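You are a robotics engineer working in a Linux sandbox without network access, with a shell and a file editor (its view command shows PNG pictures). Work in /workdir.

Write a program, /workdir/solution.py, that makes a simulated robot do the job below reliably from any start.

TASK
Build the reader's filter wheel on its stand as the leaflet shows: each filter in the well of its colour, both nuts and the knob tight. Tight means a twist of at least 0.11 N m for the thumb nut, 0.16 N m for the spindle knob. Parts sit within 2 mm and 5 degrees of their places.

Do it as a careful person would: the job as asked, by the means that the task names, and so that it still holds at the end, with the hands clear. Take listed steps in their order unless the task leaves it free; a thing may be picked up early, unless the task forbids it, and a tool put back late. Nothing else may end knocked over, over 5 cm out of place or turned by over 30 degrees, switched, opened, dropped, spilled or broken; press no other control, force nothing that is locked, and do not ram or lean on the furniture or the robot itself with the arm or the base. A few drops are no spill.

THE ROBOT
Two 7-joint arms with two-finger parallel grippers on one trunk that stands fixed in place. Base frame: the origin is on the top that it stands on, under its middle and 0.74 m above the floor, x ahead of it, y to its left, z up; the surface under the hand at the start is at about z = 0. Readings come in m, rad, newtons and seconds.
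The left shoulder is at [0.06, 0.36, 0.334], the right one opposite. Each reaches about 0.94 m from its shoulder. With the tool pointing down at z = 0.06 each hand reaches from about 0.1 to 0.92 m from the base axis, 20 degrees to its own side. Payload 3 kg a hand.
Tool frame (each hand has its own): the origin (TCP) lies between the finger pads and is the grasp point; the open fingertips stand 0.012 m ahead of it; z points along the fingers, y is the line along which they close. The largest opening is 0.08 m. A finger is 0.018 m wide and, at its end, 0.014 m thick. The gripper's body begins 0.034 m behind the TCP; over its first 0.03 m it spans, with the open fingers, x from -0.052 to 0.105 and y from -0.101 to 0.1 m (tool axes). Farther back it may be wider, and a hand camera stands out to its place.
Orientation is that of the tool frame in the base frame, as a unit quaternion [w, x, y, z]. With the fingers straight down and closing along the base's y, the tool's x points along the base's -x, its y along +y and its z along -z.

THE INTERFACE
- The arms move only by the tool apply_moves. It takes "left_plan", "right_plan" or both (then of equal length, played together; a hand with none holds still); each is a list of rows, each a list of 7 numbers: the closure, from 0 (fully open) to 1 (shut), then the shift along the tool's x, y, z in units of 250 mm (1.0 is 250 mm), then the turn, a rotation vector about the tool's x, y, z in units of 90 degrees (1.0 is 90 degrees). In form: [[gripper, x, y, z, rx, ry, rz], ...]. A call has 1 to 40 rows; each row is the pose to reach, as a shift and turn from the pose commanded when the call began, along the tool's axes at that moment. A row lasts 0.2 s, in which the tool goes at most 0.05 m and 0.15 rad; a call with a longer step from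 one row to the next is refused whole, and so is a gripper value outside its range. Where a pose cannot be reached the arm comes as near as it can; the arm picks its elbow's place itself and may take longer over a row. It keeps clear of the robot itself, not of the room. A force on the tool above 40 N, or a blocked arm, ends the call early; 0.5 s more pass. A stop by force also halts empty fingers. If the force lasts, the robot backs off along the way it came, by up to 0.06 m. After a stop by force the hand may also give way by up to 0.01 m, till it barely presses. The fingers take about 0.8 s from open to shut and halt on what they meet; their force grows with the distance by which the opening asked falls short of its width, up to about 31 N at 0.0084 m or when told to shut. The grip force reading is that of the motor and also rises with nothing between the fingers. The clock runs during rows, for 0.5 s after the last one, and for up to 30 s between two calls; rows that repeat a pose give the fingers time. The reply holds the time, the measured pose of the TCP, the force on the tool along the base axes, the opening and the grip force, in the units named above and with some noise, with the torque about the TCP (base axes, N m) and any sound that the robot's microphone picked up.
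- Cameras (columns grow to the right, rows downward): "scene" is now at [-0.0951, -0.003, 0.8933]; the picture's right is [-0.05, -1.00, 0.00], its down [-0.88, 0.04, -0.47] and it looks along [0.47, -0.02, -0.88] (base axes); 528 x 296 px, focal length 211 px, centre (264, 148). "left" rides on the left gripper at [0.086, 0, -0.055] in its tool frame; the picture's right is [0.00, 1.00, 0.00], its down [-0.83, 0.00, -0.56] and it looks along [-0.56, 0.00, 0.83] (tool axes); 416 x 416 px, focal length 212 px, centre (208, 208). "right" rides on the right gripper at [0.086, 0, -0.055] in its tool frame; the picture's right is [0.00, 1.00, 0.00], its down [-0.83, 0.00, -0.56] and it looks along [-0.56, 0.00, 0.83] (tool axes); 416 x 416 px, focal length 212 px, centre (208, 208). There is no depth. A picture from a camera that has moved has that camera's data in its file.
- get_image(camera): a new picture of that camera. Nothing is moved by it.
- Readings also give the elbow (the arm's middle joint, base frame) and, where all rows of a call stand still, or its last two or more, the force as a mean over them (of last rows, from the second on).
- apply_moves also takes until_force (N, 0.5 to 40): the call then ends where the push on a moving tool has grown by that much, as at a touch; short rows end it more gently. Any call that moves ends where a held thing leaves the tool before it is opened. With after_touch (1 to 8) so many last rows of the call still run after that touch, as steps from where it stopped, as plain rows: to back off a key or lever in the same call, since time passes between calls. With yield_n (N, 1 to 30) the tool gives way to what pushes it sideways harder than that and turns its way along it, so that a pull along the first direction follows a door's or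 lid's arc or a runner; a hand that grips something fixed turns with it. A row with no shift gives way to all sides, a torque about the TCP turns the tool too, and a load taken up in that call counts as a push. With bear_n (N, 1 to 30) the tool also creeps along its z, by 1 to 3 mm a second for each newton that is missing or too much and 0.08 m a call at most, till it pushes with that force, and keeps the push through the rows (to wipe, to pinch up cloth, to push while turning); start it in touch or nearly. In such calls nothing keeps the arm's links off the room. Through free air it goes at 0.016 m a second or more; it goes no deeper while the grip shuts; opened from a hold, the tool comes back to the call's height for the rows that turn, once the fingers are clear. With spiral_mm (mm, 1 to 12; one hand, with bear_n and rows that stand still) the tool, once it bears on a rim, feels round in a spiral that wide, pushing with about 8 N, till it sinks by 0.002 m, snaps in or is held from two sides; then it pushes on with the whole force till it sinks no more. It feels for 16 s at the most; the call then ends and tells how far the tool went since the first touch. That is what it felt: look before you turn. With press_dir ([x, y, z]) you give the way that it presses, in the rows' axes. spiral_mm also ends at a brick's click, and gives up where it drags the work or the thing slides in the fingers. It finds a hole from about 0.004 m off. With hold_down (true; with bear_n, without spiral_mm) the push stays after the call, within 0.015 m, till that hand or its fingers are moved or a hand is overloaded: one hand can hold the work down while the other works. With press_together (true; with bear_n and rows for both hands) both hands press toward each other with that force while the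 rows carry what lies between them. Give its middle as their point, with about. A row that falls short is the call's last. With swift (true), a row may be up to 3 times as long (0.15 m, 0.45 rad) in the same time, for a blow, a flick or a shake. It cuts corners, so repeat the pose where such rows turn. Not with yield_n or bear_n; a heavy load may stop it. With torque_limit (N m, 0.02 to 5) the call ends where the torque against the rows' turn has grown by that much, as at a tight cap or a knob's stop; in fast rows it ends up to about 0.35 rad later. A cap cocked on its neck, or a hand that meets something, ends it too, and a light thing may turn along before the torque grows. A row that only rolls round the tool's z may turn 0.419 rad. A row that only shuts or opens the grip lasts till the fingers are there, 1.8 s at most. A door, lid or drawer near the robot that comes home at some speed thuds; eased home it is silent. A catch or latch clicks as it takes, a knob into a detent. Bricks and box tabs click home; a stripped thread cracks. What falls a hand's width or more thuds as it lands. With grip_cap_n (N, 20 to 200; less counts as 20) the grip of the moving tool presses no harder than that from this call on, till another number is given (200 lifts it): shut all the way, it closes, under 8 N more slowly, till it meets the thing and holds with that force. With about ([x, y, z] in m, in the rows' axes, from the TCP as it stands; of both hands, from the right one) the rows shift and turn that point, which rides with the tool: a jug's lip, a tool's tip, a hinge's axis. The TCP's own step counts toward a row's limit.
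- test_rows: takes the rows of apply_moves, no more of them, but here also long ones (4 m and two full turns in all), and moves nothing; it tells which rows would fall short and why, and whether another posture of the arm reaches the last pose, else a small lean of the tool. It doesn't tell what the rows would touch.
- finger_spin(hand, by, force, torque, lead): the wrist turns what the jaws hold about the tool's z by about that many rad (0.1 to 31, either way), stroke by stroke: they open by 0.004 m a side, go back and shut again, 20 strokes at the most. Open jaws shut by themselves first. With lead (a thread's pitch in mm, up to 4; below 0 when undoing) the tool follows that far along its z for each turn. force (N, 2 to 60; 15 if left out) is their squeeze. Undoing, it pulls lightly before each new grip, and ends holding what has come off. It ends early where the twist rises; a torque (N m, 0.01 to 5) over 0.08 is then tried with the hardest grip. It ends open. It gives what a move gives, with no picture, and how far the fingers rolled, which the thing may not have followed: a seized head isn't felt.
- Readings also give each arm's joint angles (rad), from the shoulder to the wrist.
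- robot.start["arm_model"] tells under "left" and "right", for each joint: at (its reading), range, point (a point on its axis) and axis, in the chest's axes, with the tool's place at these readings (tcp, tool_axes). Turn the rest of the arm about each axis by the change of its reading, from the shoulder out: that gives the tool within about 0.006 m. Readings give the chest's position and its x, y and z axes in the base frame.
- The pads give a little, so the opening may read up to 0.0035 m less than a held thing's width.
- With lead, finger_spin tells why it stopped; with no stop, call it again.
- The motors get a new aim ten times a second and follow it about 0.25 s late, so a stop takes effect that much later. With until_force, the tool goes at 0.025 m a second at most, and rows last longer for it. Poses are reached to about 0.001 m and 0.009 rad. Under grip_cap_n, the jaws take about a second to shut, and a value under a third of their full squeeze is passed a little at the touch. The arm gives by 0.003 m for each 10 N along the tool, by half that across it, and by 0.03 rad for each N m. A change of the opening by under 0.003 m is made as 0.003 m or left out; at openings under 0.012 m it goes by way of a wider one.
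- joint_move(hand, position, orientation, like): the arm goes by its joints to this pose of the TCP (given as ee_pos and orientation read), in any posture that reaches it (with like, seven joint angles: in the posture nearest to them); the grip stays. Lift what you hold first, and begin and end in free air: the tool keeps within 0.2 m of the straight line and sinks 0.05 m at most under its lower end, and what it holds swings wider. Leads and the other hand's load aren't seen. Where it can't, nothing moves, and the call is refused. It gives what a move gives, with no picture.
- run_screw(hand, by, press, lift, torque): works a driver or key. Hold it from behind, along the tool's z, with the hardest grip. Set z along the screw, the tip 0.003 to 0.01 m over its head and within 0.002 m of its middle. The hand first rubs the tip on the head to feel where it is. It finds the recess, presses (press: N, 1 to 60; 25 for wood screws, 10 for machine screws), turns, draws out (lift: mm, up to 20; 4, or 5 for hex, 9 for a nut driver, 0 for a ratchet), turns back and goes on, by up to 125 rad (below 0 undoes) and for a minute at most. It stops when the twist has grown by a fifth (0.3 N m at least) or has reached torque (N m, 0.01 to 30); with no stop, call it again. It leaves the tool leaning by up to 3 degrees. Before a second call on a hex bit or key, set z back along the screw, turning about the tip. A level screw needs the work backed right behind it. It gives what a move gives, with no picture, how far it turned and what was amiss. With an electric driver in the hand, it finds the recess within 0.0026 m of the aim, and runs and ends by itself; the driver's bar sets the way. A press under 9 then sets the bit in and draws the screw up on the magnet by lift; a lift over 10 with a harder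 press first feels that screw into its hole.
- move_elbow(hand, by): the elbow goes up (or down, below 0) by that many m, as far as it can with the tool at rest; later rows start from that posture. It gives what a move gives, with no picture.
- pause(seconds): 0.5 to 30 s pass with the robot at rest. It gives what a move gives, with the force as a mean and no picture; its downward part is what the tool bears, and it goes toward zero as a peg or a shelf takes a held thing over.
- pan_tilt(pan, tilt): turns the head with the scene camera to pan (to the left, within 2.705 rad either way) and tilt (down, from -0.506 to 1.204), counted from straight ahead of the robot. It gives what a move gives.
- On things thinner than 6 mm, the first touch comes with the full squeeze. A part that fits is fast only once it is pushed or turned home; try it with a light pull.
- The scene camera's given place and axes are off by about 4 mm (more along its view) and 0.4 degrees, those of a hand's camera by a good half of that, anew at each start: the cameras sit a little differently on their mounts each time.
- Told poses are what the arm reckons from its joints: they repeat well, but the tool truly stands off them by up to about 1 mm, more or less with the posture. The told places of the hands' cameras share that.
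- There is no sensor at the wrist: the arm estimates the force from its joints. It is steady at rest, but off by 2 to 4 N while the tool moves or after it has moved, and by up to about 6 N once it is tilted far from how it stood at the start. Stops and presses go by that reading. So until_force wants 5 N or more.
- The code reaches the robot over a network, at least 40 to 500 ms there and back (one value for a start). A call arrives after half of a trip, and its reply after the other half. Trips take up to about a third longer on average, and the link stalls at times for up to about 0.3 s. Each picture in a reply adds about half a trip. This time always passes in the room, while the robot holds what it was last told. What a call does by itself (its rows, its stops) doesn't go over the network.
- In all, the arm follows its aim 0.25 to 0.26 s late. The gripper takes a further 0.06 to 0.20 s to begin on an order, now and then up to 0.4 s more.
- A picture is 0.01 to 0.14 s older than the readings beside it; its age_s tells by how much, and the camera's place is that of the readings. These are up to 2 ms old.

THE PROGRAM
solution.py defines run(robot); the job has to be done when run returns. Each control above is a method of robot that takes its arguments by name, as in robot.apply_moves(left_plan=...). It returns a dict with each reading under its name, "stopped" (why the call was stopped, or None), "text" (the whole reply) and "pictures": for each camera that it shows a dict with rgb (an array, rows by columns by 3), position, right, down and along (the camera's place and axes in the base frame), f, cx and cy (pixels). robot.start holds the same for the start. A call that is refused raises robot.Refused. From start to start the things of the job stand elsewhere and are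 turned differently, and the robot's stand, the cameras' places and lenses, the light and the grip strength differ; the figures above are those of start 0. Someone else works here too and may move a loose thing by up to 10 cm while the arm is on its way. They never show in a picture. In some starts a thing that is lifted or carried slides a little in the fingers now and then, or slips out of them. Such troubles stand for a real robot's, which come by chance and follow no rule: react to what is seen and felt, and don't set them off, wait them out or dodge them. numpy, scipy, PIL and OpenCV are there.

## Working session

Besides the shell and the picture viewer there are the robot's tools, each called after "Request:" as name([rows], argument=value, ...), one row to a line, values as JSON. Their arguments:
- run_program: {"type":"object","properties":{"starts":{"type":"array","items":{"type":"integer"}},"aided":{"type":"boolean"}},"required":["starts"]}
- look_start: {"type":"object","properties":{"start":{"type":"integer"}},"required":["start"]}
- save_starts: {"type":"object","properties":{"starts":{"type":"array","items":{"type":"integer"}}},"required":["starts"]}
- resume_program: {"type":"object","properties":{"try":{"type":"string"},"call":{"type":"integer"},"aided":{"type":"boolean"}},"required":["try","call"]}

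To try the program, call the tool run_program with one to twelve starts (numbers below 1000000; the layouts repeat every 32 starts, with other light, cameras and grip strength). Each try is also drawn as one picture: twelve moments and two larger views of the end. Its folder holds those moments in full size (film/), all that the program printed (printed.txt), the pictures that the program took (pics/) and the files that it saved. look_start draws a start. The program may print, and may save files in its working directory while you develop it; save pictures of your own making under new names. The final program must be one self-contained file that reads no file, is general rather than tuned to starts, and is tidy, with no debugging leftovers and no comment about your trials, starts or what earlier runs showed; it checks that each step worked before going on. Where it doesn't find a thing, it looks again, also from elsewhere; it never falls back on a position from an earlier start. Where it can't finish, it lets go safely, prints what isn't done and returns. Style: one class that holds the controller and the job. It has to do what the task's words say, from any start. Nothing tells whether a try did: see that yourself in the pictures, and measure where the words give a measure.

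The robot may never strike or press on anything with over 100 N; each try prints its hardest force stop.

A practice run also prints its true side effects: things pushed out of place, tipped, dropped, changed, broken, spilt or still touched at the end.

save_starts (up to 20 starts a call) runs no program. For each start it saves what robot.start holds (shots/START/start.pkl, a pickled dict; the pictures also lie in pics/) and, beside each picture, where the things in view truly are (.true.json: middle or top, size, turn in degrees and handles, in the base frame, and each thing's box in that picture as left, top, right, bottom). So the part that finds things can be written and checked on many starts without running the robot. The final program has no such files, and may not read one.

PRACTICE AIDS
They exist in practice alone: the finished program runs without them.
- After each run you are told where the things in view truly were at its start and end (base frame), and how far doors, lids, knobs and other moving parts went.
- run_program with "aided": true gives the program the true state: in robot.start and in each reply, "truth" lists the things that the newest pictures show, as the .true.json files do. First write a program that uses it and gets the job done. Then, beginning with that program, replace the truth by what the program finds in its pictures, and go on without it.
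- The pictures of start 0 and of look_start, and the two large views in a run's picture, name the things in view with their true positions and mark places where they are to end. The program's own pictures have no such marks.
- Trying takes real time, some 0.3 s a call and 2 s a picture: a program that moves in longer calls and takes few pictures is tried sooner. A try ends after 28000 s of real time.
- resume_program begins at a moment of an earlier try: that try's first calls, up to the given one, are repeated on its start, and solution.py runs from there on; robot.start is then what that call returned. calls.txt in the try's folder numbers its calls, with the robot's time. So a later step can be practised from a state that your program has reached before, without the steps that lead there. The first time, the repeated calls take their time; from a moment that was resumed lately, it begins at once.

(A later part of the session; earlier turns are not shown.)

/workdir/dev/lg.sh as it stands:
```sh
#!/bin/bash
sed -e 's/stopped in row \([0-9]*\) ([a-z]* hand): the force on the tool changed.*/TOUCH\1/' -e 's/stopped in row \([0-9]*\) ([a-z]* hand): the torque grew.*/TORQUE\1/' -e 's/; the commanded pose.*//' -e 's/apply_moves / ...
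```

```bash
cd /workdir && cat src/c_vision.py
```

```text
    # ---------------------------------------------------------------- pictures

    def look(self, camera):
        """Take a picture and work out its edge directions and the part that the hand leaves free."""
        raw = self.call("get_image", camera=camera)["pictures"][camera]
        rgb = np.asarray(raw["rgb"], np.float32)
        axes = np.stack([raw["right"], raw["down"], raw["along"]], 1)
        view = SimpleNamespace(camera=camera, rgb=rgb, f=raw["f"], centre=np.array([raw["cx"], raw["cy"]]) - 0.5,
                               told=frame(*np.array(raw["position"]) * 1000, axes=axes),
                               tone=cv2.GaussianBlur(np.sqrt(rgb + 8), (0, 0), 0.7))
        view.free = np.zeros(rgb.shape[:2], np.float32)
        view.free[3:-3, 3:-3] = 1
        if camera in SIDES:
            view.tool, view.joints = self.pose(camera), {hand: self.joints(hand) for hand in SIDES}
            view.free[372:] = 0
            for side in (1, -1):
                for piece in FINGER_SEEN:
                    corners = [(x, side * (self.width(camera) / 2 + y), z) for x in (-11, 11) for y, z in piece]
                    hull = cv2.convexHull(self.project(view, carry(view.tool, corners)).round().astype(np.int32))
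                    cv2.fillConvexPoly(view.free, hull, 0)
        view.field = self.edge_field(view.tone) * view.free[..., None]
        return view

    @staticmethod
    def edge_field(tone):
        """Per pixel the doubled direction of the colour gradient, of length 1 on a clear edge."""
        du, dv = cv2.Scharr(tone, -1, 1, 0), cv2.Scharr(tone, -1, 0, 1)
        uu, vv, uv = (du * du).sum(2), (dv * dv).sum(2), (du * dv).sum(2)
        energy = uu + vv
        return np.dstack([uu - vv, 2 * uv]) / (energy + 6 * np.median(energy[energy > 0]) + 2)[..., None]

    def camera(self, view):
        return view.told @ self.mounts[view.camera]

    def project(self, view, points):
        local = carry(inv(self.camera(view)), points)
        return view.centre + view.f * local[..., :2] / np.maximum(local[..., 2:], 1)

    @staticmethod
    def sample(image, pixels):
        grid = np.clip(pixels, -9, 9999).astype(np.float32).reshape(len(pixels), -1, 2)
        return cv2.remap(image, grid, None, cv2.INTER_LINEAR).reshape(pixels.shape[:-1] + image.shape[2:])

    @staticmethod
    def outline(shape, eye):
        """The points of a shape's edges that are seen from the eye, and the edges' directions there."""
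        points, along = [], []
        lines = list(shape.lines)
        rings = list(shape.rings)
        for x, y, r, bottom, top in shape.solids:
            rings += [(x, y, r, bottom), (x, y, r, top)]
            distance = np.hypot(eye[0] - x, eye[1] - y)
            if distance > 1.5 * r and top - bottom > 9:
                for side in (1, -1):
                    dx, dy = polar(r, np.arctan2(eye[1] - y, eye[0] - x) + side * np.arccos(r / distance))
                    lines.append((x + dx, y + dy, bottom, x + dx, y + dy, top))
        for x, y, r, z in rings:
            spokes = circle(1, 0, int(8 * np.sqrt(r)))
            points.append((x, y, z) + r * spokes)
            along.append(spokes[:, [1, 0, 2]] * (-1, 1, 0))
        for line in np.array(lines, float):
            step = line[3:] - line[:3]
            count = int(2 * np.sqrt(norm(step)) - 4)
            points.append(line[:3] + np.linspace(0, 1, count + 2)[1:-1, None] * step)
            along.append(np.tile(step / norm(step), (count, 1)))
        points, along = np.vstack(points), np.vstack(along)
        sight = eye - points
        seen = np.ones(len(points), bool)
        for x, y, r, bottom, top in shape.solids + shape.screens:
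            first, last = np.sort(np.maximum(([[bottom], [top]] - points[:, 2]) / sight[:, 2], 0), axis=0)
            offset = (x, y) - points[:, :2]
            nearest = np.clip((offset * sight[:, :2]).sum(1) / (sight[:, :2] ** 2).sum(1), first, last)
            beyond = np.where(sight[:, 2] > 0, points[:, 2] > top - 2, points[:, 2] < bottom + 2)
            seen &= beyond | (norm(offset - nearest[:, None] * sight[:, :2], axis=1) > r - 0.05)
        return points[seen], along[seen]

    def edges_at(self, view, shape, pose):
        """A placed shape's seen edge points and, in the picture, their places and normals."""
        pose = pose @ shape.lie
        points, along = self.outline(shape, carry(inv(pose), self.camera(view)[:3, 3]))
        pixels = self.project(view, carry(pose, points))
        along = self.project(view, carry(pose, points + 0.1 * along)) - pixels
        return carry(pose, points), pixels, along[:, ::-1] * (1, -1) / (norm(along, axis=1)[:, None] + 1e-9)

    def match(self, view, shape, pose, shifts=((0, 0, 0),), blur=0.0):
        """How well the picture shows the shape (0 to 1) at each of these shifts from the pose."""
        points, _, normal = self.edges_at(view, shape, pose)
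        pixels = self.project(view, points + np.asarray(shifts, float)[:, None])
        field = cv2.GaussianBlur(view.field, (0, 0), blur) if blur else view.field
        wanted = np.stack([normal[:, 0] ** 2 - normal[:, 1] ** 2, 2 * normal[:, 0] * normal[:, 1]], 1)
        total = np.einsum("spk,pk->s", self.sample(field, pixels), wanted)
        return total / np.maximum(self.sample(view.free, pixels).sum(1), 0.6 * len(points))

    def search(self, views, shape, pose, reach, step, turns=(0,), blur=0.0):
        """The best match on a level grid round the pose, and its score."""
        steps = np.arange(-(reach // step), reach // step + 1) * step
        shifts = np.array([(x, y, 0) for x in steps for y in steps])
        scores = np.array([np.mean([self.match(view, shape, pose @ frame(yaw=angle), shifts, blur)
                                    for view in views], 0) for angle in turns])
        k, s = np.unravel_index(scores.argmax(), scores.shape)
        return frame(*shifts[s]) @ pose @ frame(yaw=turns[k]), scores.max()

    def nearest_edges(self, view, pixels, normal, reach):
        """Distance along each normal to the best edge within reach (px), and whether there is one."""
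        steps = np.arange(-reach - 1, reach + 1.01, 0.25)
        strips = pixels[:, None] + steps[:, None] * normal[:, None]
        tangent = normal[:, None, ::-1] * (1, -1)
        profile = sum(self.sample(view.tone, strips + k * tangent) for k in (-1, 0, 1)) / 3
        slope, steps = norm(profile[:, 4:] - profile[:, :-4], axis=2), steps[2:-2]
        before, peak, after = slope[:, :-2], slope[:, 1:-1], slope[:, 2:]
        worth = peak * (peak >= before) * (peak > after) * np.exp(-(steps[1:-1] / reach) ** 2)
        best = np.arange(len(pixels)), worth.argmax(1)
        bend = np.minimum(before - 2 * peak + after, -1e-6)[best]
        distance = steps[1:-1][best[1]] + 0.125 * (before - after)[best] / bend
        place = pixels + distance[:, None] * normal
        return distance, (worth[best] > 0) & (norm(self.sample(view.field, place), axis=1) > 0.4)

    def fit(self, views, shape, pose, leeway, reach=3.0, calibrate=False):
        """Refine a pose on the pictures' edges, and with calibrate the camera's mount as well.

        leeway tells how far the pose may be off along and about the base's axes.
        """
        prior = 1 / np.square(np.r_[leeway, MOUNT_LEEWAY if calibrate else np.zeros(6)] + 1e-6)
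        total = np.zeros(12)
        for span in np.geomspace(reach, 1.2, 8):
            lhs, rhs = np.diag(prior), -prior * total
            for view in views:
                points, pixels, normal = self.edges_at(view, shape, pose)
                distance, found = self.nearest_edges(view, pixels, normal, span)
                eye, axes = self.camera(view)[:3, 3], self.camera(view)[:3, :3]
                slant = ((pixels - view.centre) * normal).sum(1)
                pull = np.c_[view.f * normal, -slant] @ axes.T / ((points - eye) @ axes[:, 2])[:, None]
                rows = np.c_[pull, np.cross(points - pose[:3, 3], pull),
                             -pull @ axes, -np.cross(points - eye, pull) @ axes]
                weight = found / (1 + (3 * distance / span) ** 2)
                lhs += rows.T @ (weight[:, None] * rows)
                rhs += rows.T @ (weight * distance)
            step = np.linalg.solve(lhs, rhs)
            total += step
            pose = frame(*pose[:3, 3] + step[:3], axes=Rotation.from_rotvec(step[3:6]).as_matrix() @ pose[:3, :3])
            if calibrate:
                self.mounts[views[0].camera] @= frame(*step[6:9], axes=Rotation.from_rotvec(step[9:]).as_matrix())
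        return pose
```

```bash
cd /workdir && cat src/d_find.py
```

```text
    def colours_at(self, view, points):
        """The colours of those points that the picture shows."""
        pixels = self.project(view, points)[None]
        return self.sample(view.rgb, pixels)[self.sample(view.free, pixels) > 0.99] + 6

    def tint(self, view, points):
        """The hue and saturation at some points, as the angle and size of a complex number."""
        colours = self.colours_at(view, points)
        if len(colours) < len(points) / 3:
            return 0j
        colour = np.median(colours, 0) * self.balance[view.camera]
        return colour @ np.exp(2j * np.pi * np.arange(3) / 3) / colour.sum()

    def circles(self, view, radii, z, step):
        """The places where the picture shows a level circle with one of these radii at this height."""
        eye = self.camera(view)[:3, 3]
        steps = np.arange(-1, 1, step / (1.6 * eye[2])) * 1.6 * eye[2]
        ground = np.stack(np.meshgrid(eye[0] + steps, eye[1] + steps, z, indexing="ij"), -1)[:, :, 0]
        pixels = self.project(view, ground)
        free = (self.sample(view.free, pixels) > 0.99).astype(np.float32)
        field = self.edge_field(self.sample(view.tone, pixels) * free[..., None]) * cv2.erode(free, None)[..., None]
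        best = 0
        for r in radii:
            size = int(r / step) + 3
            v, u = np.mgrid[-size:size + 1, -size:size + 1]
            ring = np.exp(-(np.hypot(u, v) - r / step) ** 2)
            ring = ring / ring.sum() * np.exp(2j * np.arctan2(v, u))
            best = np.maximum(best, cv2.filter2D(field[..., 0], -1, ring.real) + cv2.filter2D(field[..., 1], -1, ring.imag))
        peaks = best == cv2.dilate(best, np.ones((int(2 * min(radii) / step) | 1,) * 2))
        return ground[peaks & (best > 0.22)][:, :2]

    # ---------------------------------------------------------------- finding things

    def key_marks(self, view, kind, pose):
        """How well a disc's turn agrees with the colours of the wells, or with the holes for the studs."""
        if kind == "plate":
            return self.match(view, STUD_HOLES, pose)[0]
        return sum((self.tint(view, carry(pose @ WELLS[colour], circle(14.7, 8, 16)))
                    * np.exp(-1j * np.radians(hue))).real for colour, hue in HUES.items())

    def wall(self, view, pose, heights):
        """Rows of points on the side of a small part's wall that faces the camera, for a radius of 1."""
        eye = carry(inv(pose), self.camera(view)[:3, 3])
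        x, y = polar(1, np.arctan2(eye[1], eye[0]) + np.radians(np.arange(-60, 61, 2)))
        return np.stack(np.broadcast_arrays(x, y, np.array(heights)[:, None]), -1)

    def body_tint(self, view, kind, pose):
        """The colour of a small part's wall or of its rim, whichever is stronger."""
        r, top = PARTS[kind].radius, PARTS[kind].top
        bands = self.wall(view, pose, [0.6 * top])[0] * (r, r, 1), circle(r - 1.5, top, 32)
        return max((self.tint(view, carry(pose, band)) for band in bands), key=abs)

    def label_side(self, view, pose):
        """Above 0 where the print on a filter's wall shows in the upper half, as it does on an upright one."""
        rows = self.wall(view, pose, [4, 5, 6, 8, 9, 10]) * (12.5, 12.5, 1)
        halves = self.sample(view.tone, self.project(view, carry(pose, rows))).reshape(2, 3, -1, 3).mean((1, 3))
        strokes = gaussian_filter1d(halves, 0.5) - gaussian_filter1d(halves, 3)
        return np.diff(strokes[:, 3:-3].var(1))[0]

    def sight(self, views, forms, guess, reach=6, turn_known=False):
        """The part in one of these forms (kind, tip) that best fits some pictures near a pose."""
        def refined(shape, pose, turns):
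            pose = self.fit(views, shape, pose, (3, 3, 3 * (len(views) > 1), 0, 0, 0.1 * turns), reach=2.0)
            return np.mean([self.match(view, shape, pose)[0] for view in views]), pose

        found = []
        for kind, tip in forms:
            shape, turns = shape_of(kind, tip), kind in DISCS or tip == SIDEWAYS
            grid = (2, YAWS if tip else np.radians(np.arange(-21, 22, 3)), 1.0) if turns else (1,)
            found.append((*refined(shape, self.search(views, shape, guess, reach, *grid)[0], turns), kind, tip, shape))
        score, pose, kind, tip, shape = max(found, key=lambda item: item[0])
        tint = 0j
        if kind in SMALL:
            tint = max((self.body_tint(view, kind, pose @ shape.lie) for view in views), key=abs)
        elif not turn_known:
            turned = (pose @ frame(yaw=yaw) for yaw in YAWS[::3])
            score, pose = refined(shape, max(turned, key=lambda p: self.key_marks(views[0], kind, p)), True)
        distance = norm(pose[:3, 3] - self.camera(views[0])[:3, 3])
        return SimpleNamespace(kind=kind, tip=tip, pose=pose, tint=tint, score=score, trust=score - distance / 1000)

    def rivals(self, thing):
        """What the map has in a thing's place."""
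        return [t for t in self.loose if gap(t.pose, thing.pose) < PARTS[thing.kind].radius + PARTS[t.kind].radius - 3]

    def forget(self, thing):
        """Take all that lies in a thing's place off the map, and return it."""
        there = self.rivals(thing)
        self.loose = [t for t in self.loose if not any(t is rival for rival in there)]
        return there

    def note(self, thing):
        """Put a sighting on the map, unless a better one lies in its place."""
        rivals = self.forget(thing) + [thing]
        best = max(rivals, key=lambda t: t.trust + 0.4 * (t.kind in DISCS))
        best.tint = max((t.tint for t in rivals if t.kind == best.kind), key=abs)
        self.loose.append(best)

    def floor_at(self, x, y):
        """The height of what a part would lie on."""
        probe = np.array([(x, y, 3, 0)])
        return max([0] + [2 * floor[1][2] for floor in self.floors if clearance(probe, [floor]) == 0])

    def is_hidden(self, view, pose, screens):
        """Whether one of some obstacles stands between the camera and a part."""
        sight_line = np.linspace(pose[:3, 3] + (0, 0, 9), self.camera(view)[:3, 3], 40)
        return clearance(np.c_[sight_line, np.full(40, 4)], screens) <= 0

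    def spots(self, view, radii, z, small):
        """The places where a picture shows something round that may be a loose part."""
        eye, other = self.camera(view)[:3, 3], OTHER[view.camera]
        screens = self.fixtures() + self.arm_blocks(other, view.joints[other])
        screens += [post for t in self.loose if small and t.kind in DISCS for post in bulk(t)]
        places = []
        for x, y in self.circles(view, radii, z, 1.25 if small else 3):
            floor = self.floor_at(x, y)
            places.append(frame(*(x, y) + (eye[:2] - (x, y)) * floor / (eye[2] - z), floor))
        return [place for place in places if place[0, 3] > -40 and not self.is_hidden(view, place, screens)]

    def scan(self, view):
        """Put all the upright parts that a picture shows on the map."""
        for kinds, z in ((DISCS, 4), (SMALL, 14)):
            for place in self.spots(view, [PARTS[kind].radius for kind in kinds], z, kinds == SMALL):
                thing = self.sight([view], [(kind, UPRIGHT) for kind in kinds], place)
                if thing.score > 0.58:
                    self.note(thing)

    def hunt(self, view, step):
        """What in a picture may be a step's part after a fall, on the bench or on the assembly."""
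        r = PARTS[step.kind].radius
        radii, deck = (0.6 * r, 0.8 * r, r), 36 if step.kind == "filter" else 48
        seats = [self.assembly() @ done.seat for done in self.done if done.kind == step.kind]
        on_deck = [frame(x, y, deck) for x, y in self.circles(view, radii, deck + r, 1.25)]
        on_deck = [p for p in on_deck if gap(p, self.assembly()) < 72 and all(gap(p, seat) > r for seat in seats)]
        colours = ("orange", "yellow") if step.kind == "nut" else (step.colour or "white",)
        things = [self.sight([view], fallen_forms(step.kind), p, 10) for p in self.spots(view, radii, r, True) + on_deck]
        return [thing for thing in things
                if colour_of(thing.tint) in colours and thing.score > (0.55 if "white" in colours else 0.38)
                and all(rival.trust < thing.trust for rival in self.rivals(thing))]

    def inspect(self, step, thing):
        """Look from all sides at what may be a fallen part. Returns how that lies, or None if it isn't there."""
        views = []
        for yaw in YAWS[::6]:
            tools = [thing.pose @ pointing_down(0, 0, z, yaw + swing, lean)
                     for z in (40, 70) for swing in (-0.5, 0, 0.5) for lean in (-0.3, 0, 0.5)]
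            tool = self.go_over(dict.fromkeys(SIDES, tools), 60)
            if tool is not None:
                self.opening[self.hand] = 60
                self.move(tool)
                views.append(self.look(self.hand))
                self.rise()
        views = [view for view in views if not self.is_hidden(view, thing.pose, TRUNK)]
        if not views:
            return thing
        forms = fallen_forms(step.kind) + [(kind, UPRIGHT) for kind in SMALL if kind != step.kind]
        seen = max((self.sight(views, forms, frame(z=z) @ thing.pose, 14) for z in (0, -4, 4)), key=lambda t: t.score)
        if not may_be(step, seen) or seen.score < 0.4:
            if seen.score > 0.58:
                self.note(seen)
            return None
        if step.kind == "filter" and seen.tip == UPRIGHT and sum(self.label_side(view, seen.pose) for view in views) < 0:
            seen.tip = INVERTED
        # Where both ends look alike, the top is taken to be where it was thought to be.
        if not PARTS[step.kind].pitch and seen.pose[:2, 0] @ thing.pose[:2, 0] < 0:
            seen.pose = seen.pose @ frame(yaw=np.pi)
        return seen

    def look_from(self, hands, x, y, z, yaw):
        """A picture from a pose of either of the hands, or None if it can't be reached."""
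        if self.go_over({hand: [pointing_down(x, y, z, yaw)] for hand in hands}, 80, z) is not None:
            return self.look(self.hand)
        return None

    def calibrate(self, hand, guess):
        """Look at the stand from all sides: that tells its place, and how the hand's camera is mounted."""
        views = []
        for x, y, z, yaw in STAND_VIEWS:
            yaw *= -SIDES[hand]
            views.append(self.look_from([hand], *guess[:3, 3] + turn(2, yaw) @ (x, y, z), yaw))
        views, shape = [view for view in views if view], SHAPES["stand"]
        if len(views) < 3:
            raise Setback(f"the {hand} hand does not get over the stand")
        each = [self.fit([view], shape, self.search([view], shape, guess, 24, 2, (-0.03, 0, 0.03), 1.5)[0],
                         (5, 5, 5, 0, 0, 0.05), reach=5) for view in views]
        rows = np.vstack([np.c_[-self.camera(view)[:3, :3], np.eye(3)[:, :2]] for view in views])
        answer = np.linalg.lstsq(rows, np.concatenate([pose[:3, 3] for pose in each]), rcond=None)[0]
        self.mounts[hand] @= frame(*answer[:3])
        yaw = np.median([difference(guess, pose)[5] for pose in each]) + yaw_of(guess)
        stand = self.fit(views, shape, frame(*answer[3:], 0, yaw), (5, 5, 0.3, 0, 0, 0.05), calibrate=True)
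        if np.mean([self.match(view, shape, stand) for view in views]) < 0.45:
            self.mounts[hand] = np.eye(4)
            raise Setback("the stand is not where it seemed to be")
        bench = np.vstack([self.colours_at(view, carry(stand, circle(135, 0, 100))) for view in views])
        self.balance[hand] = (0.85, 1, 1.12) / np.median(bench / bench.mean(1, keepdims=True), 0)
        self.stands[hand] = stand
        return views

    def furnish(self, stand, leaflet, tray, doubt):
        """Set up the obstacles: the leaflet's slope, the walls and the next bench, the stand's base and the tray."""
        slope = leaflet @ frame(axes=turn(1, np.arctan2(88, 178))) @ frame(85)
        self.room = [block(slope, 85, 210, -100, 297 + doubt, doubt), block(stand @ frame(-900), 500, 2000, 0, 2000, 10),
                     block(stand @ frame(0, -1100), 2000, 500, 0, 2000, 10), block(stand @ frame(0, 1120), 2000, 500, 0, 180)]
        self.floors = [block(stand, 85, 85, 0, 8), block(tray, 50, 95, 0, 7)]

    def survey(self, pan):
        """Find the stand and its surroundings with the head's camera, then look at the bench with each hand."""
        self.call("pan_tilt", pan=pan, tilt=1.12)
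        scene = [self.look("scene")]
        stand, score = self.search(scene, SHAPES["stand"], frame(300, 0, 0, np.pi), 200, 5, blur=0.5)
        if score < 0.25:
            raise Setback("the stand is not in sight")
        x, y = stand[:2, 3]
        leaflet = self.search(scene, SHAPES["leaflet"], frame(x + 190, y), 130, 5, np.arange(-10, 11) * 0.03, 0.5)[0]
        tray = self.search(scene, SHAPES["tray"], frame(x, y - 200), 150, 5, (-0.1, 0, 0.1), 0.5)[0]
        self.furnish(stand, leaflet, tray, 20)
        views = []
        for hand, places in FIRST_VIEWS.items():
            views += self.calibrate(hand, stand)
            views += filter(None, [self.look_from([hand], x, y, 220, yaw) for x, y, yaw in places])
        leaflet = self.search(views, SHAPES["leaflet"], leaflet, 16, 2, np.arange(-2, 3) * 0.01, 1.5)[0]
        tray = self.search(views, SHAPES["tray"], tray, 16, 2, (-0.03, 0, 0.03), 1)[0]
        self.furnish(self.stands["right"], leaflet, tray, 5)
        for view in views:
            self.scan(view)

    def find(self, step):
        """Take the likeliest part for a step off the map. Where there is none, look round, nearby at first."""
        tool = self.pose(self.hand)
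        places = [(*tool[:2, 3], yaw_of(tool) + swing) for swing in (0, np.pi)]
        places += sorted(MORE_VIEWS + FIRST_VIEWS["left"] + FIRST_VIEWS["right"], key=lambda p: norm(p[:2] - tool[:2, 3]))
        fallen = step.kind in SMALL and (step.kind, step.colour) in self.fallen
        suspects, blanks = [], []
        while True:
            likely = [t for t in self.loose + suspects if may_be(step, t) and all(gap(t.pose, p) > 10 for p in blanks)]
            if likely:
                thing = max(likely, key=lambda t: t.trust)
                self.forget(thing)
                blanks.append(thing.pose)
                thing = self.inspect(step, thing) if fallen else thing
                if thing:
                    return thing
            elif places:
                x, y, yaw = places.pop(0)
                view = self.look_from(SIDES, x, y, 220, yaw)
                if view:
                    self.scan(view)
                    suspects += self.hunt(view, step) if fallen else []
            elif (step.kind, step.colour) in self.fallen:
                raise Failure(f"the {step.name} is nowhere to be seen")
            else:
                self.fallen.add((step.kind, step.colour))
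                raise Setback("it is not seen standing anywhere")
```

```bash
cd /workdir && cat src/e_job.py; cat dev/mk.py; cat dev/dbg.py; cat dev/p15.py
```

```text
    # ---------------------------------------------------------------- handling

    def grips(self, step, tip):
        """For each hand the grips, in the frame of a part's place, that get it to its seat or nearer to upright."""
        part, seat = PARTS[step.kind], self.assembly() @ step.seat
        if tip != UPRIGHT:
            sides = YAWS if tip == INVERTED else (0,)
            return dict.fromkeys(SIDES, [tipping_grip(part, tip, side, LEANS[k]) for side in sides for k in (0, -1)])
        tools = [pointing_down(0, 0, part.grip, yaw) for yaw in YAWS]
        period = 2 * np.pi / part.ways
        grips = {}
        for hand in SIDES:
            ways = self.rank(hand, [seat @ tool for tool in tools], opening_at(seat, part.width), dearest=AWKWARD + 5)
            yaws = np.array([yaw_of(inv(seat) @ way.tool) for way in ways])
            grips[hand] = [tool for tool in tools if (abs(wrap(yaws - yaw_of(tool), period)) < 0.01).any()]
        return grips

    def other_grips(self, thing):
        """Sets of grips that only serve to fetch a part, each with the part's width between the jaws and their opening.

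        A hand that cannot come nearer takes the part farther out on its fingertips, or sweeps it in with one of them.
        """
        part, holds = PARTS[thing.kind], [(YAWS, PARTS[thing.kind].width)]
        low = part.grip + 1 if thing.kind in DISCS else 17.5
        if thing.tip == SIDEWAYS:
            holds, low = [(YAWS[::12], part.width), (YAWS[6::12], part.top)], max(low, part.radius)
        for offset, play in ((3, None), (7, None), (10, None), (3, 5), (6, 80), (10, 80)):
            for sides, width in holds:
                opening = min(width + play, 80) if play else opening_at(thing.pose, width)
                aside = 38 - width / 2 if opening == 80 else 0
                tools = [pointing_down(0, 0, low if thing.tip else part.grip, side) for side in sides]
                tools += [slanting(side, offset, low, lean) @ frame(y=y)
                          for side in sides for lean in LEANS if abs(lean) > offset / 20 for y in {aside, -aside}]
                yield tools, width, opening

    def reach_for(self, step, thing):
        """Bring a hand over a part. Returns the grip, the part's width in it, and whether it gets the part on."""
        width = PARTS[step.kind].width
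        tiers = [(self.grips(step, thing.tip), width, opening_at(thing.pose, width))]
        tiers += [(dict.fromkeys(SIDES, tools), *sizes) for tools, *sizes in self.other_grips(thing)]
        for tier, (grips, width, opening) in enumerate(tiers):
            choices = {hand: [thing.pose @ tool for tool in tools] for hand, tools in grips.items()}
            tool = self.go_over(choices, opening, dearest=99 if tier or thing.tip else AWKWARD)
            if tool is not None:
                self.opening[self.hand] = opening
                return tool, width, tier == 0
        raise Setback("no hand gets at it")

    def look_again(self, step, thing, stage):
        """A fresh sighting of the upright part that the hand is coming down to, where the camera has a view of it."""
        view = self.look(self.hand)
        if self.camera(view)[2, 3] < thing.pose[2, 3] + 50 or self.is_hidden(view, thing.pose, TRUNK):
            return thing
        kinds = [step.kind] if stage == 2 else DISCS if step.kind in DISCS else SMALL
        seen = self.sight([view], [(kind, UPRIGHT) for kind in kinds], thing.pose, turn_known=stage > 0)
        if seen.score < 0.35 or gap(seen.pose, thing.pose) > (3 if stage == 2 else 7):
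            self.scan(view)
            raise Setback("it is not where it was")
        seen.tint = max(seen.tint, thing.tint, key=abs)
        if not may_be(step, seen):
            self.note(seen)
            raise Setback("from nearby it is another part")
        if stage == 0:
            self.scan(view)
            self.forget(seen)
        return seen

    def close_in(self, step, thing, tool):
        """Go down to a part in stages, in case it has been moved. Returns the last sighting."""
        for stage in range(3):
            if stage == 1:
                if clearance(placed_balls(tool[None], hand_balls(self.opening[self.hand])), self.obstacles()) < 0.5:
                    self.note(thing)
                    raise Setback("something is in the way")
                self.move(drawn_back(tool, tool[2, 3] + 24))
            elif stage == 2:
                self.feel(tool, stride=5)
            if thing.tip == UPRIGHT:
                before, thing = thing, self.look_again(step, thing, stage)
                tool = frame(*thing.pose[:2, 3] - before.pose[:2, 3]) @ tool
        if abs(self.pose(self.hand)[2, 3] - tool[2, 3]) > 2:
            self.note(thing)
            raise Setback("the fingers met something")
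        return thing

    def pick(self, step):
        """Take a step's part and lift it."""
        thing, part = self.find(step), PARTS[step.kind]
        tool, width, suited = self.reach_for(step, thing)
        thing = self.close_in(step, thing, tool)
        grasp, tip, opening = inv(self.pose(self.hand)) @ thing.pose, thing.tip, self.opening[self.hand]
        grasp[1, 3] = 0
        self.grip(0)
        if abs(self.width(self.hand) - width + 1) > 2.5:
            self.grip(opening)
            self.fallen.add((step.kind, step.colour))
            raise Setback("the fingers did not get it")
        if part.pitch and tip == UPRIGHT and thing.pose[2, 3] > 20:
            self.unscrew(part)
        if tip != UPRIGHT and suited:
            tip -= 1
            grasp = inv(tipping_grip(part, tip, np.pi, LEANS[0 if tool[2, 0] > 0 else -1]))
        self.held = SimpleNamespace(step=step, kind=step.kind, tip=tip, tint=thing.tint, width=width, grasp=grasp)
        self.rise()

    def carry_over(self, places):
        """Bring the held part over one of some poses. Returns that pose, or None."""
        tools = [place @ inv(self.held.grasp) for place in places]
        tool = self.go_over({self.hand: tools}, opening_at(places[0], self.held.width))
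        return None if tool is None else tool @ self.held.grasp

    def release(self):
        """Let go of the held part and go up. Returns a sighting of where it was left."""
        held, self.held = self.held, None
        pose = self.pose(self.hand) @ held.grasp
        self.grip(opening_at(pose, held.width))
        self.rise()
        pose = frame(*pose[:3, 3], yaw_of(pose))
        return SimpleNamespace(kind=held.kind, tip=held.tip, pose=pose, tint=held.tint, trust=1)

    def set_down(self):
        """Put the held part on a free spot of the bench from which it is easily got on."""
        part, tip = PARTS[self.held.kind], self.held.tip
        grips = self.grips(self.held.step, tip)

        def is_handy(place):
            return any(self.rank(hand, [place @ tool for tool in tools], part.width + 14, dearest=EASY + 8 * bool(tip))
                       for hand, tools in grips.items())

        spots = np.array([(x, y, 10, part.radius) for x in range(180, 540, 30) for y in range(-480, 481, 30)])
        free = clearance(spots[:, None], self.obstacles())
        cost = norm(spots[:, :2] - self.pose(self.hand)[:2, 3], axis=1) + 10 * np.maximum(35 - free, 0)
        for x, y, *_ in spots[free > 8][cost[free > 8].argsort()]:
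            places = [frame(x, y, 0, yaw) for yaw in YAWS[::2]]
            places = list(filter(is_handy, places)) if tip == SIDEWAYS else places * is_handy(places[0])
            spot = self.carry_over(places) if places else None
            if spot is not None:
                tool = spot @ inv(self.held.grasp)
                self.move(drawn_back(tool, tool[2, 3] + 20))
                self.feel(tool)
                thing = self.release()
                thing.pose[2, 3] = 0
                self.note(thing)
                return
        raise Failure("there is no free spot to put the part down")

    # ---------------------------------------------------------------- assembling

    def assembly(self):
        return self.stands[self.hand] @ frame(yaw=self.wheel_play)

    def measure_assembly(self, view, screens):
        """The assembly's pose as this picture shows it, past some cylinders that hide it."""
        pose = self.assembly()
        shape = self.fitted(frame()) if self.done else SHAPES["stand"]
        shape = shape._replace(solids=shape.solids + SPINDLE * bool(self.done), screens=moved(screens, inv(pose)))
        return self.fit([view], shape, pose, (0.3, 0.3, 0, 0, 0, 0.01 if self.done else 0.001))

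    def measure_grasp(self, view):
        """The held part's pose in the tool's frame as the picture shows it; it must not have slid."""
        kind, expected = self.held.kind, view.tool @ self.held.grasp
        leeway = (2, 2, 1, 0.02, 0.02, 0.03) if kind in DISCS else (2, 2, 0, 0, 0, 0)
        pose = self.fit([view], SHAPES[kind], expected, leeway, reach=4)
        slide = difference(expected, pose)
        if self.match(view, SHAPES[kind], pose)[0] < 0.35 or norm(slide[:3]) > 3 or norm(slide[3:5]) > 0.03:
            raise Setback("it has slid in the fingers")
        return inv(view.tool) @ pose

    def insert(self, tool):
        """Lower the held part until the tool is at its pose, feeling for the way in where it catches."""
        wiggle = np.outer(np.sin(np.arange(1, 25) * np.pi / 6) * np.linspace(0.02, 0.06, 24), (0, 0, 0, 0, 0, 1))
        self.feel(frame(z=-0.5) @ tool)
        for changes, options in 2 * [(np.zeros((3, 6)), {"spiral_mm": 3}), (wiggle, {})]:
            if self.pose(self.hand)[2, 3] < tool[2, 3] + 1.2:
                return
            self.play(changes, bear_n=8, **options)
            here = self.pose(self.hand)
            self.feel(frame(z=tool[2, 3] - here[2, 3] - 0.5) @ here)
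        if self.pose(self.hand)[2, 3] > tool[2, 3] + 1.2:
            raise Setback("it does not go in")

    def screw_home(self, part):
        """Run the held part down its thread with long strokes of the wrist, then tighten it."""
        hand, sign = self.hand, SIGNS[self.hand][6]
        first, last = (LOWEST[6] + 0.35, HIGHEST[6] - 0.35)[::int(sign)]

        def roll(angle):
            count = int(abs(angle) / 0.4) + 1
            return np.outer(np.arange(1, count + 1) / count, (0, 0, 0, 0, 0, angle))

        rest, bottom = (THREAD_TURNS - 0.3) * 2 * np.pi, self.pose(hand)[2, 3] - THREAD_TURNS * part.pitch
        while True:
            angle = min(rest, max(sign * (last - self.joints(hand)[6]), 0.1))
            rest -= angle
            lead = (0, 0, part.pitch * angle / (2 * np.pi), 0, 0, 0)
            if self.play(np.vstack([lead, roll(angle) + lead]), torque_limit=0.4) or rest < 0.1:
                break
            back = roll(-min(rest + 2.5, abs(self.joints(hand)[6] - first)))
            self.play(np.vstack([np.zeros(6), back, back[-1]]), [part.width + 8] * (len(back) + 1) + [0])
        return self.tighten(part, bottom)

    def tighten(self, part, bottom):
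        """Turn on until a fresh grip meets the twist at once. Past the bottom, where fingers slip, ask for less."""
        slips = 0
        for _ in range(9):
            past = self.pose(self.hand)[2, 3] < bottom - 0.5
            reply = self.call("finger_spin", hand=self.hand, by=8, force=30, lead=0.01 if past else part.pitch,
                              torque=part.torque * (1.13 if slips > 1 else 1.3))
            if "rose to the torque" not in reply["text"]:
                slips += past
            elif float(reply["fingers rolled"]) < 0.3:
                return True
        return False

    def unscrew(self, part):
        """Take a part that has gone on badly off its thread again."""
        for _ in range(3):
            self.call("finger_spin", hand=self.hand, by=-20, force=30, lead=-part.pitch)
            if self.width(self.hand) < part.width + 2:
                return
        raise Failure("it does not come off its thread again")

    def check_seat(self, step, thing):
        """Look whether the part that was let go sits in its place; if not, it counts as loose again."""
        view = self.look(self.hand)
        shape = SHAPES[step.kind]
        if step.kind == "wheel":
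            assembly = frame(z=-28) @ self.fit([view], shape, self.assembly() @ step.seat, (0.3, 0.3, 0, 0, 0, 0.03))
        else:
            assembly = self.measure_assembly(view, moved(shape.solids, thing.pose))
        seat = assembly @ step.seat
        shape = shape._replace(screens=self.fitted(inv(step.seat)).solids)
        heights = np.arange(-2, 20, 0.5)
        scores = self.match(view, shape, seat, np.outer(heights, (0, 0, 1)))
        if scores.max() < 0.3:
            self.scan(view)
            raise Setback("it is not in its place")
        if heights[scores.argmax()] > 1.5:
            thing.pose = frame(z=heights[scores.argmax()]) @ seat
            self.note(thing)
            raise Setback("it sits too high")
        self.wheel_play = difference(self.stands[self.hand], assembly)[5]

    def mount(self, step):
        """Put the held part in its seat."""
        part = PARTS[step.kind]
        if self.held.tip != UPRIGHT or self.held.grasp[2, 2] > -0.997:
            raise Setback("it has to be taken again with an upright hand")
        start = frame(z=part.pitch * THREAD_TURNS) @ step.seat
        seat = self.carry_over([self.assembly() @ start @ frame(yaw=yaw) for yaw in YAWS[::len(YAWS) // part.ways]])
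        if seat is None:
            raise Setback("the hand does not get it to its seat")
        above = frame(z=part.entry + 6 - start[2, 3])
        self.move(above @ seat @ inv(self.held.grasp))
        view = self.look(self.hand)
        self.held.grasp = self.measure_grasp(view)
        screens = moved(SHAPES[step.kind].solids, view.tool @ self.held.grasp)
        tool = self.measure_assembly(view, screens) @ inv(self.assembly()) @ seat @ inv(self.held.grasp)
        self.move(frame(z=-3) @ above @ tool)
        self.insert(tool)
        fast = not part.pitch or self.screw_home(part)
        thing = self.release()
        self.check_seat(step, thing)
        if not fast:
            self.note(thing)
            raise Setback("it does not get tight")

    # ---------------------------------------------------------------- the job

    def recover(self):
        """Get the hand up and empty."""
        try:
            self.rise()
            if self.held:
                self.set_down()
        except Setback as setback:
            print(f"Making way: {setback}.")

    def persist(self, name, action):
        """Do something, beginning again after each setback."""
        for self.attempt in range(ATTEMPTS):
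            try:
                return action()
            except Setback as setback:
                print(f"{name}: {setback}; trying again.")
                self.recover()
        raise Failure(f"{name} failed {ATTEMPTS} times")

    def prepare(self):
        for self.hand in SIDES:
            self.rise(370)
        for self.hand in sorted(SIDES, key=lambda hand: SIDES[hand] * self.pose(hand)[1, 3]):
            self.park()
        self.survey(pan=0.25 * (0, 1, -1)[self.attempt % 3])

    def assemble(self, step):
        if not self.held:
            self.pick(step)
        self.mount(step)
        self.done.append(step)

    def build(self):
        try:
            self.persist("survey", self.prepare)
            for step in STEPS:
                self.persist(step.name, lambda: self.assemble(step))
            print("The filter wheel is built.")
        except (Failure, self.robot.Refused) as failure:
            print(f"Stopped: {failure}. Not done: {', '.join(step.name for step in STEPS[len(self.done):])}.")
        try:
            self.recover()
            self.park()
        except (Setback, Failure, self.robot.Refused) as failure:
            print(f"The {self.hand} hand is not parked: {failure}.")


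def run(robot):
    Builder(robot).build()
import sys
src=''.join(open(f'/workdir/src/{n}.py').read() for n in ('a_head','b_arm','c_vision','d_find','e_job'))
if __name__=='__main__':
    for extra in sys.argv[1:]: src+='\n\n'+open(f'/workdir/dev/{extra}.py').read()
    compile(src,'solution.py','exec'); open('/workdir/solution.py','w').write(src); print(len(src.splitlines()),'lines')
import pickle, time
np.set_printoptions(precision=2, suppress=True, linewidth=170)
KIND={'filter wheel':'wheel','retaining plate':'plate','optical filter':'filter','thumb nut':'nut','drive pulley':'pulley','spindle knob':'knob'}
class Debug(Builder):
    def __init__(s, robot):
        super().__init__(robot); s.shots=[]; s.n=0; s.tag=''; s.file=open('shots.pkl','wb')
    def say(s,*a): print(f"[{s.n} {s.state['t']:.0f}]",*a,flush=True)
    def call(s, control, **k):
        try: r=super().call(control, **k)
        except s.robot.Refused as e: s.say('REFUSED',control,s.joints(s.hand),[np.round(b,2) for a,b in k.items() if a in('like','position')],e); raise
        s.n+=1; h=s.hand
        if control=='get_image': s.raw=r['pictures'][k['camera']]
        if control=='joint_move':
            e=s.joints(h)-k['like']
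            if abs(e).max()>.4: s.say('   posture off',e)
        if control=='test_rows' and 'fall short' in r['text']: s.say('   test',s.pose(h)[:3,3],f'yaw {yaw_of(s.pose(h)):.2f}',s.joints(h),s.joints(OTHER[h]),r['text'][:170])
        opts={a:b for a,b in k.items() if 'plan' not in a}
        if control=='finger_spin' or control=='apply_moves' and (opts or r['stopped']) or control=='joint_move' and r['stopped']:
            s.say('    ',control,opts,s.pose(h)[:3,3],'F',r[h+'_force'],'T',r[h+'_wrist_torque'][2],'w',r[h+'_grip_width'],r.get('fingers rolled',''),'|',r['stopped'] or '', r['text'][:200].split('\n')[0] if 'spiral_mm' in opts else '')
        if 'microphone' in r.get('text','') or r.get('sound'): s.say('   sound',[l for l in r['text'].split('\n') if 'microphone' in l or 'sound' in l])
        return r
    def look(s,camera):
        v=super().look(camera); p=dict(s.raw); p['rgb']=cv2.imencode('.png',np.asarray(p['rgb']))[1]
        p.update(cam=camera,n=s.n,name=sys_caller(),tag=s.tag,truth=s.state.get('truth'),state={k:x for k,x in s.state.items() if k not in('pictures','truth','arm_model','text')},
                 memory=pickle.dumps({k:getattr(s,k) for k in ('opening','hand','mounts','balance','stands','wheel_play','room','floors','loose','fallen')}|{'held':s.held and SimpleNamespace(**vars(s.held)|{'step':None})}),done=len(s.done))
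        pickle.dump(p,s.file); s.file.flush(); return v
    def assemble(s,step):
        s.tag=step.name; s.say('==',step.name); return super().assemble(step)
    def survey(s,pan):
        super().survey(pan); s.say('stands',[(S[:2,3],round(yaw_of(S),4)) for S in s.stands.values()],[difference(np.eye(4),m)*[1,1,1,1e3,1e3,1e3] for m in s.mounts.values()][1:])
        s.say('map',*[f"{colour_of(t.tint) if t.kind=='filter' else t.kind}({t.pose[0,3]:.0f},{t.pose[1,3]:.0f}):{t.score:.2f}" for t in s.loose])
    def reach_for(s,*a):
        tool,w,ok=super().reach_for(*a); s.say('  reach',s.hand,tool[:3,3],f'yaw {yaw_of(tool):.2f} lean {np.arcsin(tool[2,0]):.2f} tip {a[1].tip} {ok} w {w} op {s.opening[s.hand]}',s.joints(s.hand)); return tool,w,ok
    def sight(s,view,*a,**k):
        t=super().sight(view,*a,**k)
        if sys_caller()=='look_again': s.say('    sight',t.kind,t.tip,colour_of(t.tint),f'{abs(t.tint):.2f}/{np.degrees(np.angle(t.tint)):.0f}',t.pose[:2,3],f'yaw {np.degrees(yaw_of(t.pose)):.1f} score {t.score:.2f}','tcp',view[0].tool[:3,3])
        return t
    def told(s,t):
        if t is None: return 'None'
        T=[u for u in s.state.get('truth') or [] if u['name'] in KIND and np.hypot(*np.array(u['centre'][:2])*1000-t.pose[:2,3])<20]
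        return f"{t.kind} tip{t.tip} {colour_of(t.tint)} {t.pose[:3,3].round(1)} yaw {np.degrees(yaw_of(t.pose)):.0f} score {getattr(t,'score',9):.2f} TRUE {[(KIND[u['name']],(np.array(u['centre'])*1000).round().tolist(),u['yaw'],u['tilt']) for u in T]}"
    def hunt(s,view,step):
        t0=time.process_time(); L=super().hunt(view,step); s.say('    hunt',view.tool[:2,3],f'{time.process_time()-t0:.1f}s',*['\n         '+s.told(t) for t in L]); return L
    def inspect(s,step,thing):
        s.say('   inspect',s.told(thing)); t=super().inspect(step,thing); s.say('   ->',s.told(t)); return t
    def label_side(s,view,pose):
        r=super().label_side(view,pose); s.say('      label',round(100*float(r),2)); return r
    def measure_grasp(s,view):
        e=view.tool@s.held.grasp; S=SHAPES[s.held.kind]; d=s.held.kind in DISCS
        out=[]
        for lee in ((2,2,0,0,0,.03*d),(2,2,2,.05,.05,.03*d)):
            p=s.fit([view],S,e,lee,reach=4); D=difference(e,p); R=s.held.grasp[:3,:3]; out+=[R@D[:3],np.degrees(R@D[3:]),round(float(s.match(view,S,p)[0]),2)]
        s.say('    grasp',s.held.grasp[:3,3],'w',s.width(s.hand),*out)
        return super().measure_grasp(view)
    def measure_assembly(s,view,screens):
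        p=super().measure_assembly(view,screens); s.say('    assembly',difference(s.stands[s.hand],p)[[0,1,5]]*[1,1,57.3]); return p
    def insert(s,tool):
        s.say('    insert',tool[:3,3],'now',difference(tool,s.pose(s.hand))*[1,1,1,1e3,1e3,1e3])
        super().insert(tool)
    def match(s,view,shape,pose,shifts=((0,0,0),),blur=0.0):
        r=super().match(view,shape,pose,shifts,blur)
        if sys_caller()=='check_seat': s.say('    seat',np.asarray(shifts)[r.argmax()],round(float(r.max()),2))
        return r
def sys_caller():
    import sys
    return sys._getframe(2).f_code.co_name
def run(robot):
    Debug(robot).build()
class Drop(Debug):
    def drop(s,step,lean):
        s.say('== drop',step.name); s.tag='drop'
        s.attempt=0; s.pick(step); x,y=s.pose(s.hand)[:2,3]
        s.go_over({s.hand:[pointing_down(x,y,110,yaw,l) for yaw in YAWS for l in (lean,-lean)]},40,110)
        s.fallen.add((step.kind,step.colour)); s.held=None; s.grip(70); s.call('pause',seconds=1); s.rise(200)
    def again(s,step):
        s.tag=step.name
        if not s.held: s.pick(step)
        if s.held.tip!=UPRIGHT or s.held.grasp[2,2]>-0.997: raise Setback('again')
        s.set_down(); s.look(s.hand); s.say('  DONE',s.told(s.loose[-1]))
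    def build(s):
        s.persist("survey", s.prepare)
        rng=np.random.default_rng(int(abs(s.stands['left'][0,3])*1000))
        for k in (10,13,4,12,7,1):
            step=STEPS[k]
            try:
                s.drop(step,rng.uniform(.5,.9))
                if k==10: s.loose=[t for t in s.loose if t.kind!='nut']
                s.persist(step.name,lambda:s.again(step))
            except (Setback,Failure) as e:
                s.say('GIVEN UP',e); s.recover()
        s.park(); s.say('END')
def run(robot):
    Drop(robot).build()
```

```bash
cd /workdir && cat dev/sh.py dev/off2.py dev/lg2.sh; grep -n "^\[21[0-9] \|^\[22[0-9] " runs/022_start10/printed.txt | cut -c1-230; ls runs | tail -30
```

```text
exec(open('dev/off2.py').read())
# sh.py run n0 n1 [gain]
r,a,b=sys.argv[1],int(sys.argv[2]),int(sys.argv[3]); g=float(sys.argv[4]) if len(sys.argv)>4 else 1.5
P=[p for p in shots(r) if a<=p['n']<=b][:12]; ims=[]
for p in P:
    im=np.clip(cv2.imdecode(p['rgb'],-1)[...,::-1]*g,0,255).astype(np.uint8); im=cv2.resize(im,(500,500))
    cv2.putText(im,f"{p['n']} {p['name']} {p['tag']}",(5,490),0,.6,(0,255,255)); ims.append(im)
while len(ims)%3: ims.append(ims[0]*0)
cv2.imwrite('v/sh.png',np.vstack([np.hstack(ims[i:i+3]) for i in range(0,len(ims),3)]))
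for p in P: print(p['n'],[(t['name'][-6:],(np.array(t['centre'])*1000).round().tolist()) for t in p['truth'] or [] if (len(sys.argv)>5 and sys.argv[5] in t['name'])])
import sys,pickle,glob,time; sys.path.insert(0,'/workdir'); sys.path.insert(0,'/workdir/dev')
import mk; exec(mk.src)
from tl import sheet
import tl
np.set_printoptions(precision=2,suppress=True,linewidth=170)
def pics(r): return pickle.load(open(f'runs/{r}/pics.pkl','rb'))
def overlay(s,v,items,sc=3,crop=True,gain=1.5,mask=False):
    im=np.clip(v.rgb*gain,0,255)
    if mask: im[v.free==0]+=(40,0,0)
    im=cv2.resize(np.clip(im,0,255).astype(np.uint8),None,fx=sc,fy=sc,interpolation=cv2.INTER_CUBIC); U=[]
    for shape,pose in items:
        uv=(s.edges_at(v,shape,pose)[1]+0.5)*sc-0.5; U.append(uv)
        for u in uv:
            if abs(u).max()<9999: cv2.circle(im,(int(round(u[0])),int(round(u[1]))),1,(0,255,0),-1)
    if crop:
        U=np.vstack(U); a=np.maximum(U.min(0)-25,0).astype(int); b=(U.max(0)+25).astype(int); im=im[a[1]:b[1],a[0]:b[0]]
    return im[::-1,::-1] if v.camera!='scene' else im
def alltruth(P):
    out={}
    for p in P:
        for t in p['truth'] or []: out[(t['name'],round(t['centre'][0],2),round(t['centre'][1],2))]=t
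    return list(out.values())
STARTS=(1,2,3,4,5,6,7,8,9,11,13,14)
KIND={'filter wheel':'wheel','retaining plate':'plate','optical filter':'filter','thumb nut':'nut','drive pulley':'pulley','spindle knob':'knob'}
class Fake:
    """Kinematic stand-in for the robot."""
    class Refused(Exception): pass
    def __init__(s): s.start={}; s.log=[]; [s.set(h,Builder.nearest_posture(h,PARKED[h]),s.start) for h in SIDES]
    def set(s,h,q,d,w=80):
        T=forward(h,q)[0][0]; x=Rotation.from_matrix(T[:3,:3]).as_quat()
        d.update({h+'_joint angles':list(q),h+'_ee_pos':T[:3,3]/1000,h+'_orientation':[x[3],*x[:3]],h+'_grip_width':w/1000,'stopped':None,'text':''}); return d
    def joint_move(s,hand,position,orientation,like): s.log.append((hand,np.array(position)*1000,np.array(like))); return s.set(hand,np.array(like),{})
    def test_rows(s,**k): return {'text':'ok'}
    def pan_tilt(s,**k): return {}
    def get_image(s,camera): return {'pictures':{camera:s.p}}
class Off(Builder):
    def __init__(s,P=None): super().__init__(Fake()); s.P=P
    def load(s,p):
        s.robot.p=p; h=p['cam']
        if h in SIDES:
            x=Rotation.from_matrix(p['pose'][1]).as_quat(); s.state.update({h+'_ee_pos':p['pose'][0],h+'_orientation':[x[3],*x[:3]],h+'_grip_width':p.get('width',80)/1000})
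        v=Builder.look(s,h); v.truth=p.get('truth'); v.name=p['name']; return v
    def look(s,c): return s.load(s.P[0])
    def look_from(s,hands,x,y,z,yaw):
        k=[i for i,p in enumerate(s.P) if p['cam']==hands[0] and p['name']==('survey' if z==220 else 'stand')]
        if not k: return None
        return s.load(s.P.pop(k[0]))
def shots(r):
    f=open(f'runs/{r}/shots.pkl','rb'); out=[]
    while True:
        try: out.append(pickle.load(f))
        except Exception: return out
def replay(p):
    s=Off(); s.__dict__.update(pickle.loads(p['memory'])); s.state.update(p['state']); s.done=STEPS[:p['done']]
    s.robot.p=dict(p,rgb=cv2.imdecode(p['rgb'],-1)); v=Builder.look(s,p['cam']); v.truth=p['truth']; v.name=p['name']; return s,v
def box(x0,x1,y0,y1,z0,z1):
    L=[]
    for z in (z0,z1): L+=[(x0,y0,z,x1,y0,z),(x1,y0,z,x1,y1,z),(x1,y1,z,x0,y1,z),(x0,y1,z,x0,y0,z)]
    return L+[(x,y,z0,x,y,z1) for x in (x0,x1) for y in (y0,y1)]
#!/bin/bash
bash dev/lg.sh $1 400 | grep -vE "sight|posture off|label|^\[[0-9 ]*\] hunt|^ [a-z]* tip" | sed -e 's/\.0\b//g' -e 's/\[ /[/g' -e 's/ \]/]/g' -e 's/ F \[.*| */ /' -e 's/ op \([0-9.]*\) \[.*/ op \1/' | cut -c1-${2:-170}
47:[210 378]      apply_moves {'until_force': 15} [ 449.9 -450.2   17.2] F [-0.3, -0.3, 0.4] T 0.05 w 0.0304  |  
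48:[213 381]   DONE knob tip0 white [ 450.1 -450.1    0. ] yaw -60 score 9.00 TRUE [('knob', [450.0, -450.0, 10.0], 161.0, 0)]
49:[213 381] == drop white filter
50:[215 386]   reach right [ 147.93 -270.37   17.5 ] yaw 0.79 lean 0.95 tip 0 False w 25 op 39 [ 0.73  0.22  0.05  2.44 -0.01  1.43  0.01]
51:[216 386]     sight filter 0 white 0.03/81 [ 146.62 -273.06] yaw 0.0 score 0.76 tcp [ 259.3 -159.3  130.5]
52:[218 390]     sight pulley 0 white 0.05/-159 [ 146.73 -278.  ] yaw 0.0 score 0.02 tcp [ 171.9 -247.4   41.2]
53:[218 390] GIVEN UP it is not where it was
54:[219 392] == drop drive pulley
55:[221 395]   reach right [479.38 -29.73  14.5 ] yaw 0.00 lean 0.00 tip 0 True w 43 op 57 [ 0.66  0.28  0.01  2.28 -0.    0.57  0.67]
56:[222 395]     sight pulley 0 white 0.03/61 [479.76 -30.63] yaw 0.0 score 0.87 tcp [479.5 -29.4 129.6]
57:[224 398]     sight pulley 0 white 0.04/-176 [479.56 -30.85] yaw 0.0 score 0.85 tcp [479.7 -30.8  38.9]
58:[225 400]      apply_moves {'until_force': 15} [480.  -30.9  14.6] F [0.1, 0.0, 0.2] T 0.07 w 0.0574  |  
59:[226 400]     sight pulley 0 white 0.04/-156 [480.05 -30.75] yaw 0.0 score 0.83 tcp [480.  -30.9  14.6]
012_start9
013_start0
014_start0
015_start0
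015_start13
015_start3
015_start7
016_start0
016_start13
016_start3
016_start7
017_start14
017_start4
017_start5
017_start6
018_start0
018_start6
019_start1
019_start2
019_start37
019_start38
020_start0
020_start3
020_start39
020_start45
021_start3
022_start10
022_start11
022_start8
022_start9
```

```bash
cd /workdir && python3 dev/sh.py 022_start10 215 219 1.5 filter
```

```text
216 [(' wheel', [242.0, 275.0, 17.0]), ('filter', [146.0, -273.0, 7.0]), ('filter', [351.0, -363.0, 7.0]), ('filter', [169.0, -21.0, 7.0]), ('holder', [305.0, -180.0, 4.0])]
218 [(' wheel', [242.0, 275.0, 17.0]), ('filter', [199.0, -197.0, 7.0]), ('filter', [351.0, -363.0, 7.0]), ('filter', [169.0, -21.0, 7.0]), ('holder', [305.0, -180.0, 4.0])]
```

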